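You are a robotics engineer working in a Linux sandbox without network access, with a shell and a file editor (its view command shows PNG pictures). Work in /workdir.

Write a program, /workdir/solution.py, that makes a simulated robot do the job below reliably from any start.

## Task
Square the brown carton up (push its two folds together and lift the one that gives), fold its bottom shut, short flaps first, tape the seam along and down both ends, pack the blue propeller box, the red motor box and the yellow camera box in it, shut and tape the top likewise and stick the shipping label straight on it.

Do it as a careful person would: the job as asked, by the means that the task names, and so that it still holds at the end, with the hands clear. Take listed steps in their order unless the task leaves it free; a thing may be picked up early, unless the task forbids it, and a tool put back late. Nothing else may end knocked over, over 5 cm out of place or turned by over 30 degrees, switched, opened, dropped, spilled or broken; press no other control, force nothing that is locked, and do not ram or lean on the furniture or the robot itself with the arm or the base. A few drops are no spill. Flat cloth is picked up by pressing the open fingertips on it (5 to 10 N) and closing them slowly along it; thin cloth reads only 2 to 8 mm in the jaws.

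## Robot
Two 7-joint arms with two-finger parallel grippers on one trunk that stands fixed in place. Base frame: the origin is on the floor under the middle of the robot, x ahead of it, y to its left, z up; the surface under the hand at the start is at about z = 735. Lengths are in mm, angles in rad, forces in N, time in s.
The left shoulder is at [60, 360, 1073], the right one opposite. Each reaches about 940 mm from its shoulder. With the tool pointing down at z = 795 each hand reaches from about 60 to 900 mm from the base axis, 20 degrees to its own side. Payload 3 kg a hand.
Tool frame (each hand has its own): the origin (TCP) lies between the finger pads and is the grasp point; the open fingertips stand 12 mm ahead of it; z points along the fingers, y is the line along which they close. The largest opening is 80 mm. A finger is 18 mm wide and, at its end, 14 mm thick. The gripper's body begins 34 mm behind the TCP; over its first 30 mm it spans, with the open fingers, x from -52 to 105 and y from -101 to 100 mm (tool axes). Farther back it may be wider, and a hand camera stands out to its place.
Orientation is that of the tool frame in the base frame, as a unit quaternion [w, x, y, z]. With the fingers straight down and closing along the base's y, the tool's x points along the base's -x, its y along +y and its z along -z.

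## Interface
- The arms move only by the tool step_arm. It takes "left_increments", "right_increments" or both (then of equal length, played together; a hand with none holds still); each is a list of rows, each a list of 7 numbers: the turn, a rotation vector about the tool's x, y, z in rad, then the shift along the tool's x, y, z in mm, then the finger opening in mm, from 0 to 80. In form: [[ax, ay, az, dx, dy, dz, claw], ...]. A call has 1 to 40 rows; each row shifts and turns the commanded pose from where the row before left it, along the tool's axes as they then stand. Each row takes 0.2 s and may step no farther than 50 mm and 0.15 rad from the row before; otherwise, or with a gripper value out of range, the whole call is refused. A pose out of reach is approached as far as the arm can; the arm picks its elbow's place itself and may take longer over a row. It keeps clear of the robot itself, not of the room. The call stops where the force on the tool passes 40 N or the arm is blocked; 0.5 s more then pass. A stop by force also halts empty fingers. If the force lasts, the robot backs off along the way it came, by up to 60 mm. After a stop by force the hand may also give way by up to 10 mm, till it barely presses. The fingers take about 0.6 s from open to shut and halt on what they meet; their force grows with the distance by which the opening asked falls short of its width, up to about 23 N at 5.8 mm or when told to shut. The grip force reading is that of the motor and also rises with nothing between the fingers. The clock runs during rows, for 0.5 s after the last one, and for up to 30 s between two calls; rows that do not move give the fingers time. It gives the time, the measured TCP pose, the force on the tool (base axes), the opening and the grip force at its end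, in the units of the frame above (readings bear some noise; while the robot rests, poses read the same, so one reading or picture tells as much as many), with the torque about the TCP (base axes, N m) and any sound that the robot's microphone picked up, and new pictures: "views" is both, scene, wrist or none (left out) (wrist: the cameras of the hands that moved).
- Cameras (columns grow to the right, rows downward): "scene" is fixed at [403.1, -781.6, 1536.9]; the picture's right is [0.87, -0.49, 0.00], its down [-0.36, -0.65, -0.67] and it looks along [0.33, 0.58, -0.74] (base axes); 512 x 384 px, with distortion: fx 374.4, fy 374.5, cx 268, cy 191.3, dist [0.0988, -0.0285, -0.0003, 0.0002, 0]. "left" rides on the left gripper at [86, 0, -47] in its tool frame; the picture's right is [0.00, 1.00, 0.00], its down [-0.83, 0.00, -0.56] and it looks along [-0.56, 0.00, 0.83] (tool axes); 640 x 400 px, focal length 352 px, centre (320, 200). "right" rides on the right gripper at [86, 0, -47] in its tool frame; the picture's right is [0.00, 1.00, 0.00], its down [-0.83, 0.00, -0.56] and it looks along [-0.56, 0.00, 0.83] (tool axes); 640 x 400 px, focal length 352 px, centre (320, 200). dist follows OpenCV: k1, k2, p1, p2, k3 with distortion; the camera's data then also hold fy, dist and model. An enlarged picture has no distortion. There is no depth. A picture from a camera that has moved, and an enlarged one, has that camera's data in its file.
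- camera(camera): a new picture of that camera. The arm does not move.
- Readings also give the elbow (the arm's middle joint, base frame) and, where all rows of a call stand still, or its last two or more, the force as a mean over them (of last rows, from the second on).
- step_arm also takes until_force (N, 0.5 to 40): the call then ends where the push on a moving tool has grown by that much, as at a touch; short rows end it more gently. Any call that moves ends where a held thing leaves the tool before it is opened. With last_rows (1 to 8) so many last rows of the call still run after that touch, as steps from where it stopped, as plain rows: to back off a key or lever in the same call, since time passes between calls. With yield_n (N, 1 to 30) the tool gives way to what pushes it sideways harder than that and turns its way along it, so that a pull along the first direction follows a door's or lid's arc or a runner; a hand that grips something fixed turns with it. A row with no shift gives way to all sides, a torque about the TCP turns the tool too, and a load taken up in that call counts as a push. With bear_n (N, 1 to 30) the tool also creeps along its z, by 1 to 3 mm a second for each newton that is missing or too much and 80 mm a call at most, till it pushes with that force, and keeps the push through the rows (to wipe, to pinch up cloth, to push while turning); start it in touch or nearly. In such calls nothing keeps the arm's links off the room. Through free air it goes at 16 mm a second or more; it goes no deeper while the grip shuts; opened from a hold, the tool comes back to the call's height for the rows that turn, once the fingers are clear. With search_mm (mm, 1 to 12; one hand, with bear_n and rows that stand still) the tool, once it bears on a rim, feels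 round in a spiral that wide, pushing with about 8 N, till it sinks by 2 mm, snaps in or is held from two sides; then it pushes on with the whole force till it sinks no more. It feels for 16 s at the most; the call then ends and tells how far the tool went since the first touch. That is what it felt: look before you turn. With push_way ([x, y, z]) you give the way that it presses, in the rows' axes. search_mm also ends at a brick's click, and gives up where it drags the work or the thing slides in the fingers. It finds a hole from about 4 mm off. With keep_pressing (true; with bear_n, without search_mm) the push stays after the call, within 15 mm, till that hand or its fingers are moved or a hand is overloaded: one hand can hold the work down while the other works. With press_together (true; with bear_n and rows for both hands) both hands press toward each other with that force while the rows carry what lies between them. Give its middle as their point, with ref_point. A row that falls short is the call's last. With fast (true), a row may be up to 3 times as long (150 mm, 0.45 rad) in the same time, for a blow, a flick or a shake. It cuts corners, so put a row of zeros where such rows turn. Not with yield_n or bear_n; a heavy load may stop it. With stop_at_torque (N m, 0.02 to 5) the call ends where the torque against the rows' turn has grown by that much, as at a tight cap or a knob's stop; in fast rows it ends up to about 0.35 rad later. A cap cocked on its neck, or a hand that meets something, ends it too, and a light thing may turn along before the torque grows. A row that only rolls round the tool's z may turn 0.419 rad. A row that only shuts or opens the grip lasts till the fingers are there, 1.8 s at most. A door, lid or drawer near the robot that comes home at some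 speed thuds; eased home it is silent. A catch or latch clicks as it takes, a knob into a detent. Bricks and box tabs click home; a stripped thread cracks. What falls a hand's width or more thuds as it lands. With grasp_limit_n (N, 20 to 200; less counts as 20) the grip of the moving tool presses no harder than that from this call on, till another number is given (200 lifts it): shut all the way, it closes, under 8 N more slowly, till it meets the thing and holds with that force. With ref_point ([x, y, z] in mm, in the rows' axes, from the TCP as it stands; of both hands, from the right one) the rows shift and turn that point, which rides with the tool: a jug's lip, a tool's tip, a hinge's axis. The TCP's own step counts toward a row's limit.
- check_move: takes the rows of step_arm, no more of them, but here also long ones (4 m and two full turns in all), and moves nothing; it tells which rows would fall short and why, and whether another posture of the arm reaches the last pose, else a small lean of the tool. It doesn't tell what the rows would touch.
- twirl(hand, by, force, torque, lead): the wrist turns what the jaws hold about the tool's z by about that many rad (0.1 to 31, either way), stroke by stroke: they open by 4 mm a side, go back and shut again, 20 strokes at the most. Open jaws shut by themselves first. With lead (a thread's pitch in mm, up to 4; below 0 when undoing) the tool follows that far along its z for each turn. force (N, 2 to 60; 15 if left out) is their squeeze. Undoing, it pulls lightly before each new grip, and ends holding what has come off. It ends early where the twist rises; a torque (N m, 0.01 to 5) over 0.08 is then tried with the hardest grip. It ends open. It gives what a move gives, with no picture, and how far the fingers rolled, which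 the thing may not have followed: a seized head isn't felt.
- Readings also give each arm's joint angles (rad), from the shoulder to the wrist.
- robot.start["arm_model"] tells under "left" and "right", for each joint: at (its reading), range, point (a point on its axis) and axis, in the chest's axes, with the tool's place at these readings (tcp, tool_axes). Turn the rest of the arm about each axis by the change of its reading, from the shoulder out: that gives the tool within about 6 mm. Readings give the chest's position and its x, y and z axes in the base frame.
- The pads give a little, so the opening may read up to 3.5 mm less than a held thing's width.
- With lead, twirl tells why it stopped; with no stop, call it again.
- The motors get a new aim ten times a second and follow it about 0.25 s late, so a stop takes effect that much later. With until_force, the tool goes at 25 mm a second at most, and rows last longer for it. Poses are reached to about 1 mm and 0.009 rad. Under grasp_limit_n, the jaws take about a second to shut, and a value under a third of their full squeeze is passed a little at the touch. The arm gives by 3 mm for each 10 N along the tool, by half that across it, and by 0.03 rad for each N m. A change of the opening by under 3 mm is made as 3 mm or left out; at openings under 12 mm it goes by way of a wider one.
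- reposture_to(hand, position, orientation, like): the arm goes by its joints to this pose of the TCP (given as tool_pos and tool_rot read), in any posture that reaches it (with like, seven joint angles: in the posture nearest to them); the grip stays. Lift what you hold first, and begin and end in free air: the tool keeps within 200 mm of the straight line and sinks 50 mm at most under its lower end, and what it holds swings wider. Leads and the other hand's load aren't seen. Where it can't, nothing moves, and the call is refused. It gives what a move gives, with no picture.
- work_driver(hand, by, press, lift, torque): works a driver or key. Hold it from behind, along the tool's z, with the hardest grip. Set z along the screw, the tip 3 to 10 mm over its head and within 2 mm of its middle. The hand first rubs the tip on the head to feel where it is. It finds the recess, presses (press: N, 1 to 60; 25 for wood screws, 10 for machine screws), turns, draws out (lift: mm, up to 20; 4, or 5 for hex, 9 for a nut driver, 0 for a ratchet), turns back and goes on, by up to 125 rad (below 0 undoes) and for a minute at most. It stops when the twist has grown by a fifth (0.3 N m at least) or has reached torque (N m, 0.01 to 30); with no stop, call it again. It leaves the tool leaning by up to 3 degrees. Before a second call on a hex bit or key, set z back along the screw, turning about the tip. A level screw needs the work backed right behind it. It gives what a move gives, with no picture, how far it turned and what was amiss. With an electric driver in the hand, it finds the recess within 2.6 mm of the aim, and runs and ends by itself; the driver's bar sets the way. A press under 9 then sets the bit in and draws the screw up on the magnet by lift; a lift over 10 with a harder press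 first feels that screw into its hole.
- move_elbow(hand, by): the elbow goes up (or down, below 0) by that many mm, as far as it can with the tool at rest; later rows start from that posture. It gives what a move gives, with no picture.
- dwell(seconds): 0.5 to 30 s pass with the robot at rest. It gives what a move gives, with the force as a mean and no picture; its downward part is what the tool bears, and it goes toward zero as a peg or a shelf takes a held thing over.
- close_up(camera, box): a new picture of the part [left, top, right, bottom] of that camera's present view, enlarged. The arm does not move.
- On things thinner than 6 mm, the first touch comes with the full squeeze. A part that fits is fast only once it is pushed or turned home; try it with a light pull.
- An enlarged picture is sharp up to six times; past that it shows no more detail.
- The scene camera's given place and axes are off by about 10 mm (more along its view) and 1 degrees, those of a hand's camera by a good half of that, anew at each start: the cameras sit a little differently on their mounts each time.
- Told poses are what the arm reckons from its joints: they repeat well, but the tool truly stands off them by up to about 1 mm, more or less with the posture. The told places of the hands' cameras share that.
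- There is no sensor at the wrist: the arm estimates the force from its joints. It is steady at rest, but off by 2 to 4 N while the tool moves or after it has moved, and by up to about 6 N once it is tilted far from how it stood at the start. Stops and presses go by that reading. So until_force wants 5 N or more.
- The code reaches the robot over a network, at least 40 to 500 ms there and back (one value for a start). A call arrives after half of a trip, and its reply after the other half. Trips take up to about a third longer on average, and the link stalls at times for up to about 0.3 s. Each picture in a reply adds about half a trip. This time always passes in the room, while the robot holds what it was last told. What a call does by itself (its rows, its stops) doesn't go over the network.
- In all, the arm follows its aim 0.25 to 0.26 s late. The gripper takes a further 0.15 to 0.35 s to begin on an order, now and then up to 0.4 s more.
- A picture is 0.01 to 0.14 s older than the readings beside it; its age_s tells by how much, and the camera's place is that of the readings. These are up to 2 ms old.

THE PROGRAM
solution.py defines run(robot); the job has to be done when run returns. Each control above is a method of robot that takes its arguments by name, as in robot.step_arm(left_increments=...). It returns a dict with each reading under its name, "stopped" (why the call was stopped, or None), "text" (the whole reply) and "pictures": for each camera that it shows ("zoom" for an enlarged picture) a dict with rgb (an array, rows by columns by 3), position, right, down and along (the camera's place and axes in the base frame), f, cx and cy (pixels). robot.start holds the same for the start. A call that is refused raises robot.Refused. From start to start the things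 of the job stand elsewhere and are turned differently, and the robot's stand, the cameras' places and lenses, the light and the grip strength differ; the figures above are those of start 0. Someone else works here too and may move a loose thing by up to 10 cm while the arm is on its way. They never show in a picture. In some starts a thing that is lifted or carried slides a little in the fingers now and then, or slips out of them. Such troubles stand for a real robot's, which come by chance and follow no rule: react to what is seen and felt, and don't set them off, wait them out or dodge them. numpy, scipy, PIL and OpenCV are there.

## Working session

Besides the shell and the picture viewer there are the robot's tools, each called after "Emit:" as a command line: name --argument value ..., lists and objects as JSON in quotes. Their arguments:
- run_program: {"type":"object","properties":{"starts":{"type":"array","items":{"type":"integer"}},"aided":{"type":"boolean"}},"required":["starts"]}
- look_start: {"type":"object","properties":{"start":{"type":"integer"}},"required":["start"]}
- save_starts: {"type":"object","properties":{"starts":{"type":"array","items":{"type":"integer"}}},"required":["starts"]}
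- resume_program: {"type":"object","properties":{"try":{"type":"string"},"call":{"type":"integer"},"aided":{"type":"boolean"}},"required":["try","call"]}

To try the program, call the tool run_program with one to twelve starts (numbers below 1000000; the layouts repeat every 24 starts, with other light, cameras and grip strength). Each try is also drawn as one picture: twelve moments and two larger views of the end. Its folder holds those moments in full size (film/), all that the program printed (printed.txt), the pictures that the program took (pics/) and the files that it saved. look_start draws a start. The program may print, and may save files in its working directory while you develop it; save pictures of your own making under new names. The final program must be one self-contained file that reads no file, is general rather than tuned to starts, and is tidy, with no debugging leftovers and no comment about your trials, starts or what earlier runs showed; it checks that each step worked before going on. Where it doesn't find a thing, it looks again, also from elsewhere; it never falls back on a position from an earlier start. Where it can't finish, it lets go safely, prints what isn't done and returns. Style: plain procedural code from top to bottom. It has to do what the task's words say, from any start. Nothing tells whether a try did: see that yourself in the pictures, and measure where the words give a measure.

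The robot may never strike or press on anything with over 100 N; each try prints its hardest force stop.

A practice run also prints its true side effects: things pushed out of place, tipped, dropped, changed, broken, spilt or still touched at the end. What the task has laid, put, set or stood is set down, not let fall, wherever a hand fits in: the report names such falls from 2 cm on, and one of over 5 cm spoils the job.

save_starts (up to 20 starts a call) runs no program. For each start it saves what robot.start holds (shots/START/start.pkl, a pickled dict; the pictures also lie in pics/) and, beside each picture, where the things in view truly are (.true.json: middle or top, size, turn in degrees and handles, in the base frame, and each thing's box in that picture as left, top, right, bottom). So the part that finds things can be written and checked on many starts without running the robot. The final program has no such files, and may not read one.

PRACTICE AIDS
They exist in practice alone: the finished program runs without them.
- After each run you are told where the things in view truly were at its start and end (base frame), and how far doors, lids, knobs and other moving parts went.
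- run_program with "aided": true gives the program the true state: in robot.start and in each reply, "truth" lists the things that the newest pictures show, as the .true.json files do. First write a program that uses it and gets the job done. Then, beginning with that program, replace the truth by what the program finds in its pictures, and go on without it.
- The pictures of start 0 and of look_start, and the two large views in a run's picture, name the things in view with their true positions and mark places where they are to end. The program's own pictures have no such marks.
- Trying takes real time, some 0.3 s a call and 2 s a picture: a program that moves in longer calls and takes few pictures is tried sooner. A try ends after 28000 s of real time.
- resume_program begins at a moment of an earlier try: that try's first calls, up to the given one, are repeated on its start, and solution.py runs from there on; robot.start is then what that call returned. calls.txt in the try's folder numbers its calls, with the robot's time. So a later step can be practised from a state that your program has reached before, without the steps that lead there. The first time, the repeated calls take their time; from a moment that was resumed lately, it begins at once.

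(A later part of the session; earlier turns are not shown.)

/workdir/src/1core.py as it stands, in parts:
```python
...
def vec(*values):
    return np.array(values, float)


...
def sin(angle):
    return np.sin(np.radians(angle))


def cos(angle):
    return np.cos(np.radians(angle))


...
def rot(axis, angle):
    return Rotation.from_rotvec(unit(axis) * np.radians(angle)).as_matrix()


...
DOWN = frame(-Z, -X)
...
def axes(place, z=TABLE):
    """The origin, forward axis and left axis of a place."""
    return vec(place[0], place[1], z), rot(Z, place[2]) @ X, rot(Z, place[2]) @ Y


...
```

```bash
cd /workdir
cat > t.py <<'E'
exec(open('off.py').read()); import kin
def test(place,turn,o,tilt,z,f=50):
    m,a,l=axes(place,z); R=rot(Z,place[2]+90+turn)@rot(Y,tilt)@DOWN; p=m+l*o; out=[]
    for q7 in(-3.3,1.8):
      for q3 in (-.5,0,.5):
        like=np.array([.6-q3*.7,.8,q3,1.4,0,.9,q7]); q,e=kin.ik('left',p,R,like,it=40,marg=.03)
        if e<3e-3:
            P=kin.fk('left',q)[2]; w=P[5]-m; d=np.hypot(w@l-(86.5+86*sin(f)),P[5][2]-839-86*cos(f))
            out.append((round(min(q[6]+3.648,2.077-q[6]),2),round(q[3],2),round(d),q3))
    return [o for o in out if o[3]==0][:1] or out[:1]
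for x,y in((590,-130),(625,-170),(625,-130),(660,-160),(660,-120)):
    for yaw in(-20,-10,0,10,20,30):
        print(x,y,yaw,*['%s'%(np.array(t[0]) if t else '-') for t in (test(vec(x,y,yaw),turn,13,10,778) for turn in(-10,10))],'| yel',*['%s'%(np.array(t[0]) if t else '-') for t in (test(vec(x,y,yaw),turn,-26,22,803) for turn in(-10,10))])
E
python3 t.py
```

```text
590 -130 -20 [  0.42   1.48 119.     0.  ] [  0.1    1.54 118.     0.  ] | yel [  0.54   1.45 135.     0.  ] [  0.25   1.57 133.     0.  ]
590 -130 -10 [  0.27   1.52 109.     0.  ] [  0.03   1.57 112.     0.  ] | yel [  0.4    1.49 124.     0.  ] [  0.09   1.6  121.     0.  ]
590 -130 0 [ 0.1   1.56 99.    0.  ] [ 0.03  1.59 82.    0.  ] | yel [  0.25   1.53 114.     0.  ] [ 0.03  1.61 81.    0.  ]
590 -130 10 [ 0.03  1.59 95.    0.  ] [ 0.03  1.63 82.    0.  ] | yel [  0.09   1.56 103.     0.  ] [ 0.03  1.64 81.    0.  ]
590 -130 20 [ 0.03  1.61 77.    0.  ] [ 0.18  1.65 78.    0.  ] | yel [ 0.03  1.58 75.    0.  ] [ 0.13  1.65 77.    0.  ]
590 -130 30 [ 0.03  1.64 77.    0.  ] [ 0.37  1.66 76.    0.  ] | yel [ 0.03  1.62 75.    0.  ] [ 0.35  1.65 72.    0.  ]
625 -170 -20 [  0.39   1.12 117.     0.  ] [  0.07   1.21 115.     0.  ] | yel [  0.48   1.08 131.     0.  ] [  0.18   1.26 128.     0.  ]
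625 -170 -10 [  0.23   1.19 106.     0.  ] [  0.04   1.24 113.    -0.5 ] | yel [  0.33   1.14 120.     0.  ] [  0.03   1.29 116.     0.  ]
625 -170 0 [ 0.07  1.24 97.    0.  ] [ 0.03  1.28 82.    0.5 ] | yel [  0.18   1.2  109.     0.  ] [ 0.03  1.3  81.    0.  ]
625 -170 10 [ 0.04  1.27 96.   -0.5 ] [ 0.03  1.33 82.    0.  ] | yel [  0.03   1.24 100.     0.  ] [ 0.03  1.34 81.    0.  ]
625 -170 20 [ 0.03  1.3  77.    0.5 ] [ 0.2   1.35 78.    0.  ] | yel [ 0.03  1.26 75.    0.5 ] [ 0.16  1.35 77.    0.  ]
625 -170 30 [ 0.03  1.34 77.    0.  ] [ 0.38  1.37 75.    0.  ] | yel [ 0.03  1.31 75.    0.  ] [ 0.37  1.35 72.    0.  ]
625 -130 -20 [  0.45   1.31 120.     0.  ] [  0.13   1.38 119.     0.  ] | yel [  0.54   1.28 136.     0.  ] [  0.25   1.42 134.     0.  ]
625 -130 -10 [  0.29   1.36 110.     0.  ] [  0.03   1.42 112.     0.  ] | yel [  0.4    1.33 125.     0.  ] [  0.09   1.45 121.     0.  ]
625 -130 0 [  0.12   1.41 100.     0.  ] [ 0.03  1.44 82.    0.  ] | yel [  0.25   1.37 114.     0.  ] [ 0.03  1.46 81.    0.  ]
625 -130 10 [ 0.03  1.44 95.    0.  ] [ 0.03  1.49 82.    0.  ] | yel [  0.09   1.41 104.     0.  ] [ 0.03  1.5  81.    0.  ]
625 -130 20 [ 0.03  1.46 77.    0.  ] [ 0.15  1.51 79.    0.  ] | yel [ 0.03  1.42 75.    0.  ] [ 0.1   1.51 78.    0.  ]
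625 -130 30 [ 0.03  1.5  77.    0.  ] [ 0.33  1.52 76.    0.  ] | yel [ 0.03  1.47 75.    0.  ] [ 0.31  1.51 73.    0.  ]
660 -160 -20 [  0.42   0.91 119.     0.  ] [  0.1    1.03 117.     0.  ] | yel [  0.49   0.84 132.     0.  ] [  0.2    1.09 129.     0.  ]
660 -160 -10 [  0.26   1.   108.     0.  ] [  0.05   1.08 114.    -0.5 ] | yel [  0.35   0.94 121.     0.  ] [  0.04   1.14 117.     0.  ]
660 -160 0 [ 0.1   1.07 99.    0.  ] - | yel [  0.2    1.02 110.     0.  ] [  0.03   1.14 116.    -0.5 ]
660 -160 10 [ 0.05  1.11 96.   -0.5 ] [ 0.03  1.18 82.    0.  ] | yel [  0.04   1.08 100.     0.  ] [ 0.03  1.2  81.    0.  ]
660 -160 20 - [ 0.15  1.21 79.    0.  ] | yel - [ 0.11  1.22 78.    0.  ]
660 -160 30 [ 0.03  1.2  77.    0.  ] [ 0.33  1.23 76.    0.  ] | yel [ 0.03  1.16 75.    0.  ] [ 0.32  1.22 73.    0.  ]
660 -120 -20 [  0.48   1.15 122.     0.  ] [  0.16   1.23 121.     0.  ] | yel [  0.56   1.1  137.     0.  ] [  0.27   1.28 135.     0.  ]
660 -120 -10 [  0.32   1.21 112.     0.  ] [  0.03   1.28 112.     0.  ] | yel [  0.42   1.17 126.     0.  ] [  0.11   1.32 123.     0.  ]
660 -120 0 [  0.16   1.26 102.     0.  ] - | yel [  0.27   1.22 115.     0.  ] [  0.03   1.33 116.     0.  ]
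660 -120 10 [ 0.03  1.3  95.    0.  ] [ 0.03  1.35 82.    0.  ] | yel [  0.11   1.27 105.     0.  ] [ 0.03  1.37 81.    0.  ]
660 -120 20 [ 0.03  1.32 95.   -0.5 ] [ 0.1   1.38 80.    0.  ] | yel [  0.03   1.29 100.     0.  ] [ 0.05  1.39 80.    0.  ]
660 -120 30 [ 0.03  1.37 77.    0.  ] [ 0.28  1.4  77.    0.  ] | yel [ 0.03  1.34 75.    0.  ] [ 0.26  1.39 74.    0.  ]
```

```bash
cd /workdir && wc -l src/* && cat src/1core.py
```

```text
  223 src/1core.py
   93 src/2see.py
  260 src/3find.py
  212 src/4boxes.py
  148 src/5carton.py
  180 src/6seal.py
  121 src/7pack.py
  121 src/dev.py
 1358 total
"""Erect a carton, pack three boxes in it, tape it shut and label it.

Lengths are in mm and angles in degrees. A pose is (position, rotation matrix), and a waypoint
is a pose with an optional finger opening. A place on the table is (x, y, yaw).
"""
from types import SimpleNamespace

import cv2
import numpy as np
from scipy.optimize import least_squares
from scipy.spatial.transform import Rotation

X, Y, Z = np.eye(3)
HANDS = ('left', 'right')
SHOULDER = {'left': np.array([60., 360., 1073.]), 'right': np.array([60., -360., 1073.])}
TABLE = 735.
SAFE = 1090.            # a fingertip at this height clears everything on the table

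S = SimpleNamespace()   # the robot, its last readings and what is known of the scene


class Trouble(Exception):
    """A step did not work."""


class OutOfReach(Trouble):
    """An arm could not follow its path."""


class Slipped(Trouble):
    """What a hand held has left it."""


# ---------------------------------------------------------------- geometry

def vec(*values):
    return np.array(values, float)


def unit(v):
    return np.asarray(v, float) / np.linalg.norm(v)


def sin(angle):
    return np.sin(np.radians(angle))


def cos(angle):
    return np.cos(np.radians(angle))


def wrap(angle, period=360):
    return (angle + period / 2) % period - period / 2


def bearing(v):
    return np.degrees(np.arctan2(v[1], v[0]))


def rot(axis, angle):
    return Rotation.from_rotvec(unit(axis) * np.radians(angle)).as_matrix()


def frame(z, x):
    """The tool's orientation with its fingers along z and its camera side toward x."""
    z = unit(z)
    x = unit(x - z * (x @ z))
    return np.column_stack([x, np.cross(z, x), z])


DOWN = frame(-Z, -X)


def pointing(azimuth, pitch, roll=0):
    """The hand points toward the azimuth and down by the pitch; unrolled, its camera is on top."""
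    return rot(Z, azimuth) @ rot(Y, pitch) @ rot(X, roll) @ frame(X, Z)


def axes(place, z=TABLE):
    """The origin, forward axis and left axis of a place."""
    return vec(place[0], place[1], z), rot(Z, place[2]) @ X, rot(Z, place[2]) @ Y


def shifted(waypoint, by):
    return (waypoint[0] + by, *waypoint[1:])


def back_off(waypoint, distance):
    return shifted(waypoint, -waypoint[1][:, 2] * distance)


def touching(point, normal, R):
    """The waypoint at which the shut fingertips just touch a surface, their middle over this point."""
    return point + normal * (np.abs(normal @ R) @ vec(9, 14, 0)) - R[:, 2] * 12, R, 0


# ---------------------------------------------------------------- motion

def pose(hand):
    w, x, y, z = S.now[hand + '_tool_rot']
    return vec(*S.now[hand + '_tool_pos']), Rotation.from_quat([x, y, z, w]).as_matrix()


def force(hand):
    return vec(*S.now[hand + '_contact_force'])


def width(hand):
    return S.now[hand + '_grip_width']


def heard(sound):
    return sound in S.sounds


def move(step=45, turn=8, **options):
    """Take the hands named in the options through their waypoints, side by side."""
    paths = {hand: options.pop(hand) for hand in HANDS if hand in options}
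    rows = {hand: [] for hand in paths}
    for i in range(max(map(len, paths.values()))):
        goals = {hand: path[min(i, len(path) - 1)] for hand, path in paths.items()}
        turns = {hand: Rotation.from_matrix(S.aim[hand][1].T @ goals[hand][1]).as_rotvec() for hand in paths}
        count = int(np.ceil(max(max(np.linalg.norm(goals[hand][0] - S.aim[hand][0]) / step,
                                    np.degrees(np.linalg.norm(turns[hand])) / turn, 1) for hand in paths)))
        for hand, goal in goals.items():
            p, R = S.aim[hand]
            if len(goal) > 2:
                S.claw[hand] = goal[2]
            for k in range(count):
                now = R @ Rotation.from_rotvec(turns[hand] * k / count).as_matrix()
                row = [*turns[hand] / count, *now.T @ (goal[0] - p) / count, S.claw[hand]]
                rows[hand].append([float(v) for v in row])
            S.aim[hand] = goal[:2]
    S.sounds = ''
    for i in range(0, max(map(len, rows.values())), 40):
        S.now = S.robot.step_arm(**{hand + '_increments': r[i:i + 40] for hand, r in rows.items()}, **options)
        S.sounds += ' '.join(line for line in S.now['text'].split('\n') if line.startswith('heard'))
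        if S.now['stopped'] or 'short' in S.now['text']:
            for hand in paths:
                S.aim[hand] = pose(hand)
            if 'left the tool' in S.now['text']:
                raise Slipped('a thing slipped out of the fingers')
            if 'until_force' in options and S.now['stopped']:
                return True
            if S.now['stopped']:
                raise Trouble('a move was stopped: ' + S.now['stopped'])
            raise OutOfReach('a pose is out of reach')
    return False


def go(hand, *waypoints, **options):
    return move(**{hand: waypoints}, **options)


def grip(hand, opening, **options):
    """Set the fingers, give them time, and tell how wide they stand."""
    go(hand, *[(*S.aim[hand], opening)] * 3, **options)
    return width(hand)


def lean_and_spin(R):
    """Split an orientation into a lean from straight down and a spin about the vertical."""
    axis = np.cross(-Z, R[:, 2])
    lean = axis / max(np.linalg.norm(axis), 1e-9) * np.arccos(np.clip(-R[2, 2], -1, 1))
    return lean, bearing(Rotation.from_rotvec(-lean).as_matrix() @ R @ DOWN.T @ X)


def swing(hand, start, goal):
    """Waypoints from one pose to another that turn the wrist the way its last joint allows."""
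    side = 1 if hand == 'left' else -1
    ends = []
    for p, R in (start[:2], goal[:2]):
        lean, spin = lean_and_spin(R)
        middle = bearing(p - 207 * R[:, 2] - SHOULDER[hand]) - 45 * side
        ends.append(vec(*p, *lean, middle + wrap(spin - middle)))
    change = ends[1] - ends[0]
    count = int(max(abs(change[6]) / 24, np.linalg.norm(change[3:6]) / .4)) + 1
    steps = [ends[0] + change * k / count for k in range(1, count + 1)]
    return [(s[:3], Rotation.from_rotvec(s[3:6]).as_matrix() @ rot(Z, s[6]) @ DOWN, *goal[2:]) for s in steps]


def route(hand, goal, over):
    """Waypoints up to the height 'over', across and down to the goal."""
    p, R = S.aim[hand]
    up, across = (vec(*p[:2], max(p[2], over)), R), (vec(*goal[0][:2], max(goal[0][2], over)), *goal[1:])
    return [up, *swing(hand, up, across), goal]


def travel(over=SAFE, **goals):
    """Bring hands through free air to their goals."""
    routes = {hand: route(hand, goal, over) for hand, goal in goals.items()}
    longest = max(map(len, routes.values()))
    move(**{hand: r[:-1] + r[-2:-1] * (longest - len(r)) + r[-1:] for hand, r in routes.items()})
    for hand, goal in goals.items():
        if np.linalg.norm(pose(hand)[0] - goal[0]) > 1.6:
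            S.aim[hand] = pose(hand)
            go(hand, goal)


# Joint angles near which the left arm has room for each way of holding the hand.
POSTURES = {'down': [.4, .4, 0, 1.9, 0, 1, .6], 'level': [.9, .8, 0, 2.1, -2.3, 1.4, -.2],
            'edgewise': [.6, .5, 0, 2, -1.5, 2.4, .5], 'across': [.9, .5, -.3, 1.9, 1.9, .7, 1],
            'across, rolled': [.9, .5, -.3, 1.9, 1.9, .7, -2.1]}


def reposture(goal, posture):
    """Rise to the goal's height and take the left arm there by its joints."""
    p, R = S.aim['left']
    go('left', (vec(*p[:2], max(p[2], goal[0][2])), R, *goal[2:]))
    x, y, z, w = Rotation.from_matrix(goal[1]).as_quat()
    S.now = S.robot.reposture_to(hand='left', position=[float(v) for v in goal[0]],
                                 orientation=[float(v) for v in (w, x, y, z)], like=POSTURES[posture])
    S.aim['left'] = pose('left')
    if S.now['stopped']:
        raise Trouble('a change of posture ended early: ' + S.now['stopped'])


def begin(robot):
    S.robot, S.now, S.sounds, S.gun_home, S.erect = robot, robot.start, '', None, False
    S.aim = {hand: pose(hand) for hand in HANDS}
    S.claw = {hand: 80 for hand in HANDS}
    S.mount = {hand: np.zeros(6) for hand in HANDS}
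```

```bash
cd /workdir && cat src/2see.py src/3find.py
```

```text
# ---------------------------------------------------------------- pictures

def photograph(hand):
    picture = S.robot.camera(camera=hand)['pictures'][hand]
    return dict(picture, hand=hand, opening=width(hand))


def camera(picture, mount=None):
    """The place and axes of the camera, corrected for how it sits on its mount."""
    mount = S.mount[picture['hand']] if mount is None else mount
    R = np.column_stack([picture['right'], picture['down'], picture['along']])
    return picture['position'] + R @ mount[:3], R @ Rotation.from_rotvec(np.radians(mount[3:])).as_matrix()


def project(picture, points):
    """Pixel columns and rows of points in the base frame."""
    p, R = camera(picture)
    q = (points - p) @ R
    return q[..., :2] / np.maximum(q[..., 2:], 1e-3) * picture['f'] + vec(picture['cx'] - .5, picture['cy'] - .5)


def on_plane(picture, pixels, z, mount=None):
    """The points at height z that these pixels show."""
    p, R = camera(picture, mount)
    flat = (pixels - vec(picture['cx'] - .5, picture['cy'] - .5)) / picture['f']
    rays = np.concatenate([flat, np.ones_like(flat[..., :1])], -1) @ R.T
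    return p + rays * ((z - p[2]) / rays[..., 2:])


def sample(image, pixels):
    """Values of an image between its pixels."""
    flat = pixels.reshape(-1, 2).astype(np.float32)
    padded = np.concatenate([flat, np.zeros((-len(flat) % 1000, 2), np.float32)]).reshape(-1, 1000, 2)
    values = cv2.remap(image, padded, None, cv2.INTER_LINEAR, borderMode=cv2.BORDER_REPLICATE)
    return values.reshape(-1, *image.shape[2:])[:len(flat)].reshape(*pixels.shape[:-1], *image.shape[2:])


def in_view(picture, pixels):
    """Which pixels lie in the picture and are not covered by the camera's own fingers."""
    u, v = pixels[..., 0], pixels[..., 1]
    rows, columns = picture['rgb'].shape[:2]
    aside = np.abs(u - picture['cx']) - 3.6 * picture['opening'] / 2
    finger = (v > 280) & (aside > -25) & (aside < 90 + (v - 280))
    return (u > 2) & (v > 2) & (u < columns - 3) & (v < rows - 3) & ~finger


def grid(xs, ys, z):
    return np.stack(np.broadcast_arrays(xs[:, None], ys[None, :], z), -1)


def calibrate(pictures):
    """Find how the cameras sit on their mounts: every view must put the table's grain in the same place."""
    size, half, search = 1.25, 14, 14
    floor = grid(np.arange(400, 1000, size), np.arange(-850, 550, size), TABLE)
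    maps = []
    for picture in pictures:
        pixels = project(picture, floor)
        grey = np.log(sample(cv2.GaussianBlur(picture['rgb'].astype(np.float32).mean(2), (0, 0), .7), pixels) + 20)
        seen = cv2.erode(in_view(picture, pixels).astype(np.uint8), np.ones((2 * half + 1,) * 2), borderValue=0)
        maps.append((cv2.GaussianBlur(grey, (0, 0), .8) - cv2.GaussianBlur(grey, (0, 0), 4), seen))
    pairs = []
    for i, j in zip(*np.triu_indices(len(pictures), 1)):
        (a, seen_a), (b, seen_b) = maps[i], maps[j]
        shared = seen_a & cv2.erode(seen_b, np.ones((2 * search + 1,) * 2), borderValue=0)
        corners = cv2.goodFeaturesToTrack(np.clip(a, -.03, .03), 250, .002, 12, mask=shared, blockSize=15)
        found = []
        for c, r in [] if corners is None else corners[:, 0].astype(int):
            reach = half + search
            match = cv2.matchTemplate(b[r - reach:r + reach + 1, c - reach:c + reach + 1],
                                      a[r - half:r + half + 1, c - half:c + half + 1], cv2.TM_CCOEFF_NORMED)
            m, n = np.unravel_index(match.argmax(), match.shape)
            if match.max() > .65 and 0 < min(m, n) and max(m, n) < 2 * search:
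                peak = [(v[0] - v[2]) / (2 * (v[0] - 2 * v[1] + v[2]) - 1e-9)
                        for v in (match[m - 1:m + 2, n], match[m, n - 1:n + 2])]
                found.append([floor[r, c], floor[r, c] + size * vec(m - search + peak[0], n - search + peak[1], 0)])
        if found:
            found = np.array(found)
            pairs.append([(pictures[k], project(pictures[k], found[:, end])) for end, k in enumerate((i, j))])

    def misfit(mounts):
        mount = dict(zip(HANDS, mounts.reshape(2, 6)))
        gaps = [np.subtract(*[on_plane(p, pixels, TABLE, mount[p['hand']])[:, :2] for p, pixels in pair])
                for pair in pairs]
        return np.linalg.norm(np.concatenate(gaps), axis=1), np.concatenate(gaps)

    mounts = np.zeros(12)
    for scale in (8, 5, 3, 2, 1.5, 1, 1, .7, .7):
        weights = 1 / (1 + (misfit(mounts)[0][:, None] / scale) ** 2)
        mounts = least_squares(lambda m: np.append(misfit(m)[1] * weights, m * np.tile([.2] * 3 + [2] * 3, 2)),
                               mounts, max_nfev=3).x
    S.mount = dict(zip(HANDS, mounts.reshape(2, 6)))
    return misfit(mounts)[0]

# ---------------------------------------------------------------- finding things

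def shades(picture):
    return np.log(picture['rgb'].astype(np.float32) + 20)


def colour_mask(picture, colour):
    red, green, blue = cv2.split(cv2.GaussianBlur(shades(picture), (0, 0), 1))
    mask = {'blue': (blue - red > .2) & (blue - green > .08),
            'red': (red - green > .4) & (red - green > 2.2 * (green - blue)),
            'yellow': (green - blue > .5) & (green - blue > 2.6 * (red - green)),
            'tape': (red - blue > .8) & (red - green > .25) & (green - blue > red - green),
            'white': (red - blue < .16) & (blue > np.percentile(red, 90) - .3)}[colour]
    return mask.astype(np.uint8)


def blobs(picture, mask, z):
    """Outlines of a mask's patches, largest first, with their middles and areas at height z."""
    mask = cv2.morphologyEx(mask, cv2.MORPH_CLOSE, np.ones((5, 5)))
    found = []
    for contour in cv2.findContours(mask, cv2.RETR_EXTERNAL, cv2.CHAIN_APPROX_SIMPLE)[0]:
        hull = cv2.convexHull(contour)[:, 0]
        if cv2.contourArea(contour) > 60:
            points = on_plane(picture, hull.astype(float), z)[:, :2].astype(np.float32)
            found.append((hull, vec(*cv2.minAreaRect(points)[0]), cv2.contourArea(points)))
    return sorted(found, key=lambda blob: -blob[2])


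def filled(picture, hulls):
    image = np.zeros(picture['rgb'].shape[:2], np.float32)
    for hull in hulls:
        cv2.fillConvexPoly(image, hull, 1)
    return image


def loop(points):
    return [(vec(*a), vec(*b)) for a, b in zip(points, [*points[1:], points[0]])]


def rectangle(x0, x1, y0, y1, z):
    return loop([(x0, y0, z), (x1, y0, z), (x1, y1, z), (x0, y1, z)])


def cuboid(x0, x1, y0, y1, z0, z1):
    """The edges of a block; each names the outward normals of the faces that it bounds."""
    edges = rectangle(x0, x1, y0, y1, z1)
    normals = [-Y, X, Y, -X]
    for k, (a, b) in enumerate(rectangle(x0, x1, y0, y1, z0)):
        edges += [(a, b, normals[k]), (a, a + Z * (z1 - z0), normals[k], normals[k - 1])]
    return edges


def placed(places, points):
    """Points of a model at each of the places."""
    c, s = cos(places[:, 2:]), sin(places[:, 2:])
    x, y, z = points.T
    return np.stack(np.broadcast_arrays(places[:, :1] + c * x - s * y, places[:, 1:2] + s * x + c * y, z), -1)


def fit(picture, image, edges, guess, span, turn, contrast=.2):
    """The place near the guess where a model's edges best match an image's, and the share that match."""
    starts = np.array([edge[0] for edge in edges])
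    ends = np.array([edge[1] for edge in edges])
    lengths = np.linalg.norm(ends - starts, axis=1)
    counts = np.ceil(lengths * 110 / lengths.sum()).astype(int)
    which = np.repeat(np.arange(len(edges)), counts)
    along = np.concatenate([(np.arange(n) + .5) / n for n in counts])[:, None]
    points = starts[which] * (1 - along) + ends[which] * along
    ahead = points + (ends - starts)[which] / lengths[which, None]
    faces = np.array([[*edge[2:], Z, Z][:2] if len(edge) != 3 else [edge[2]] * 2 for edge in edges])[which]
    eye = camera(picture)[0]
    pixel = np.linalg.norm(placed(vec(*guess)[None], points)[0].mean(0) - eye) / picture['f']
    radius = np.linalg.norm(points[:, :2], axis=1).max()

    def rate(places, slopes):
        world = placed(places, points)
        pixels = project(picture, world)
        run = project(picture, placed(places, ahead)) - pixels
        run /= np.linalg.norm(run, axis=-1, keepdims=True) + 1e-9
        gx, gy = (sample(slope, pixels).reshape(*pixels.shape[:2], -1) for slope in slopes)
        across = np.sqrt(np.mean((gy * run[..., :1] - gx * run[..., 1:]) ** 2, -1))
        lengthwise = np.sqrt(np.mean((gx * run[..., :1] + gy * run[..., 1:]) ** 2, -1))
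        normals = [placed(places * Z, faces[:, k]) for k in (0, 1)]
        facing = np.maximum(*[((eye - world) * n).sum(-1) for n in normals]) > 0
        seen = facing & in_view(picture, pixels)
        match = (across / (across + contrast) - .6 * lengthwise / (lengthwise + contrast)) * seen
        return match.sum(1) / facing.sum(1), (match > .25).sum(1) / facing.sum(1)

    def lattice(reach, step):
        return np.arange(-np.ceil(reach / step), np.ceil(reach / step) + 1) * step

    step = max(span / 14, 2 * pixel)
    offsets = np.meshgrid(lattice(span, step), lattice(span, step), lattice(turn, np.degrees(1.5 * step / radius)))
    best = (guess + np.stack(offsets, -1).reshape(-1, 3))[:, None]
    around = np.stack(np.meshgrid(*[[0, -1, 1]] * 3), -1).reshape(-1, 3) * vec(1, 1, np.degrees(1 / radius))
    while step > pixel / 8:
        blur = max(.6 * step / pixel, 1)
        smooth = cv2.GaussianBlur(image, (0, 0), blur)
        slopes = [cv2.Sobel(smooth, -1, *order) * blur * .31 for order in ((1, 0), (0, 1))]
        if best.shape[1] == 1:
            scores = np.concatenate([rate(part, slopes)[0] for part in np.array_split(best[:, 0], len(best) // 2000 + 1)])
            best = best[np.argsort(-scores)[:40], 0]
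        step /= 2
        for _ in range(2):
            tries = best[:, None] + around * step
            scores = rate(tries.reshape(-1, 3), slopes)[0].reshape(len(best), -1)
            best = tries[np.arange(len(best)), scores.argmax(1)]
        best = best[np.argsort(-scores.max(1))[:max(len(best) // 2, 3)]]
    return best[0], rate(best[:1], slopes)[1][0]


def table_rim(picture, points):
    """How far the light falls across each of the rows of points, in the median."""
    pixels = project(picture, points)
    light = np.where(in_view(picture, pixels), sample(shades(picture)[..., 0], pixels), np.nan)
    return np.median(np.nan_to_num(light[:-8] - light[8:]), axis=1)


def find_table(from_above, from_front):
    """The x of the table's front edge and the y of its left end."""
    xs, ys = np.arange(from_above['position'][0], 350, -1.), np.arange(200, 600.)
    edge = xs[4 + table_rim(from_above, grid(xs, np.arange(-50, 280, 5.), TABLE)).argmax()]
    fall = table_rim(from_front, grid(np.arange(edge + 20, edge + 230, 5.), ys, TABLE).swapaxes(0, 1))
    return edge, ys[4 + np.argmax(fall > .7 * fall.max())]


BOXES = {'blue': (140, 40, 30), 'red': (85, 45, 35), 'yellow': (60, 45, 35)}


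def find_box(picture, colour):
    """The place of a box on the table and its length, width and height as it lies."""
    a, b, c = BOXES[colour]
    for hull, middle, area in blobs(picture, colour_mask(picture, colour), TABLE + c / 2):
        if middle[0] > S.edge - 20 and -330 < middle[1] < S.end + 10 and .6 * b * c < area < 4 * a * b:
            patch, results = filled(picture, [hull]), []
            for size in ((a, b, c), (a, c, b), (b, c, a)):
                edges = cuboid(-size[0] / 2, size[0] / 2, -size[1] / 2, size[1] / 2, TABLE, TABLE + size[2])
                place, share = fit(picture, np.dstack([shades(picture), patch]), edges, vec(*middle, 0), 14, 90)
                corners = project(picture, placed(place[None], np.array([edge[0] for edge in edges]))[0])
                model = filled(picture, [cv2.convexHull(corners.round().astype(np.int32))])
                results.append(((model * patch).sum() / np.maximum(model, patch).sum(), place, size))
                if results[0][0] > .88:
                    break
            overlap, place, size = max(results, key=lambda result: result[0] + .06 * (result[2][2] == c))
            S.q = [round(float(r[0]), 2) for r in results]
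            if overlap > .75:
                return place, size


HANDLE = cuboid(-152.5, -26, -27, -8, 749.5, 778.5)
HUB = loop([(34 + 36 * cos(a), 10.5 + 36 * sin(a), 790) for a in range(0, 360, 20)])


def find_gun(picture):
    """The place of the tape gun, from its red handle and hub."""
    parts = [blob for blob in blobs(picture, colour_mask(picture, 'red'), 780) if blob[1][1] < -300 and blob[2] > 1200][:2]
    if len(parts) == 2:
        lengths = [max(cv2.minAreaRect(on_plane(picture, p[0] * 1., 780)[:, :2].astype(np.float32))[1]) for p in parts]
        hub, handle = (parts[k][1] for k in np.argsort(lengths))
        yaw = bearing(hub - handle) - 12
        guess = vec(*hub - rot(Z, yaw)[:2, :2] @ vec(34, 10.5), yaw)
        place, share = fit(picture, filled(picture, [part[0] for part in parts]), HANDLE + HUB, guess, 20, 12)
        S.q = share
        if share > .45:
            return place


LABEL = rectangle(-57, 57, -38, 38, 810)


def find_label(picture):
    """The place of the label on its feeder; its forward axis points from the free end to the feeder."""
    for hull, middle, area in blobs(picture, colour_mask(picture, 'white'), 810):
        if S.edge + 80 < middle[0] < S.edge + 520 and -250 < middle[1] < S.end and 4000 < area < 13000:
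            place, share = fit(picture, shades(picture), LABEL, vec(*middle, 0), 25, 60, contrast=.4)
            S.q = share
            if share > .6:
                return place


# The flat carton, about the middle of its lower long wall: bottom flaps toward -x, left fold at +y.
FLAT = (loop([(-133, 117, 742.5), (133, 117, 742.5), (133, -48, 748.5), (137, -48, 749), (137, -287, 749),
              (-137, -287, 749), (-137, -48, 749), (-133, -48, 748.5)])
        + [(vec(s * 51, -48, 747), vec(s * 133, -48, 747)) for s in (-1, 1)])
# The squared carton on its side, in the same axes.
ROOF = rectangle(-136, 136, -120, 120, 911)
BOTTOM, TOP = 924, 840      # the height of the shut face when the bottom is up and when the top is up


def racked(edges, sign):
    """The short flaps lock the carton 2.3 degrees short of square; turning it over mirrors the slant."""
    return [(*(end + X * end[1] * .04 * sign for end in edge[:2]), *edge[2:]) for edge in edges]


def shut_edges(top):
    walls = cuboid(-123, 123, -88, 88, TABLE, top - 4)[4:]
    edges = rectangle(-120, 120, -87.5, 87.5, top) + walls + [(vec(-118, 0, top), vec(118, 0, top))]
    return racked(edges, 1 if top == BOTTOM else -1)


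def standing_edges(hinge, spread, sign):
    """The carton on end with its upper long flaps open, spread outward by an angle; if spread, its short flaps stand too."""
    out, up = 86.5 + 86 * sin(spread), hinge + 86 * cos(spread)
    edges = cuboid(-123, 123, -88, 88, TABLE, hinge - 2)[4:]
    for s in (-1, 1):
        edges += loop([(-118, s * 86.5, hinge), (-118, s * out, up), (118, s * out, up), (118, s * 86.5, hinge)])[:3]
        if spread:
            edges += loop([(s * 121.5, -83, hinge), (s * 121.5, -83, 921), (s * 121.5, 83, 921), (s * 121.5, 83, hinge)])[:3]
        else:
            edges += [(vec(s * 122, -85, hinge - 2), vec(s * 122, 85, hinge - 2))]
    return racked(edges, sign)


OPEN = standing_edges(839, 35, -1)


def find_carton(picture, edges, guess, span=40, turn=12, least=.45):
    place, share = fit(picture, shades(picture), edges, guess, span, turn)
    S.q = share
    if share > least:
        return place


def find_rack(picture, roof):
    """How many mm the lying carton's roof stands to the left of its floor, from the slant of its mouth."""
    middle, ahead, left = axes(roof, 910)
    light, racks = shades(picture).mean(2), np.arange(-40, 40, .5)
    down, across = np.linspace(.08, .92, 60)[:, None, None], np.arange(113, 131, .5)[:, None]

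    def sharpness(rack, side):
        points = middle - ahead * 133 + left * side * across - (Z * 173 + left * rack) * down
        return np.sum(np.diff(sample(light, project(picture, points)).mean(0)) ** 2)

    return racks[np.argmax([sharpness(rack, -1) * sharpness(rack, 1) for rack in racks])]


def viewpoint(target, distance, spin=0, lean=0):
    """The pose from which a hand's camera sees the target a little above the middle of its picture."""
    R = rot(Z, spin) @ rot(Y, -lean) @ DOWN
    return target - R @ (vec(86, 0, -47) + distance * vec(-.49, 0, .87)), R, 80


def around(target, distance, spins=(0, -35, 35), lean=0):
    """Viewpoints on a target from several sides, and then from higher up."""
    return [viewpoint(target, distance * far, spin, lean) for far in (1, 1.3) for spin in spins]


def seek(hand, what, finder, views, here=False):
    """Look for a thing from one viewpoint after another, if so asked beginning where the hand is."""
    for view in [None] * here + views:
        if view is not None:
            try:
                travel(over=min(SAFE, max(view[0][2], S.clear)), **{hand: view})
            except OutOfReach:
                pass
        found = finder(photograph(hand))
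        if found is not None:
            return found
    raise Trouble(what + ' was not found')
```

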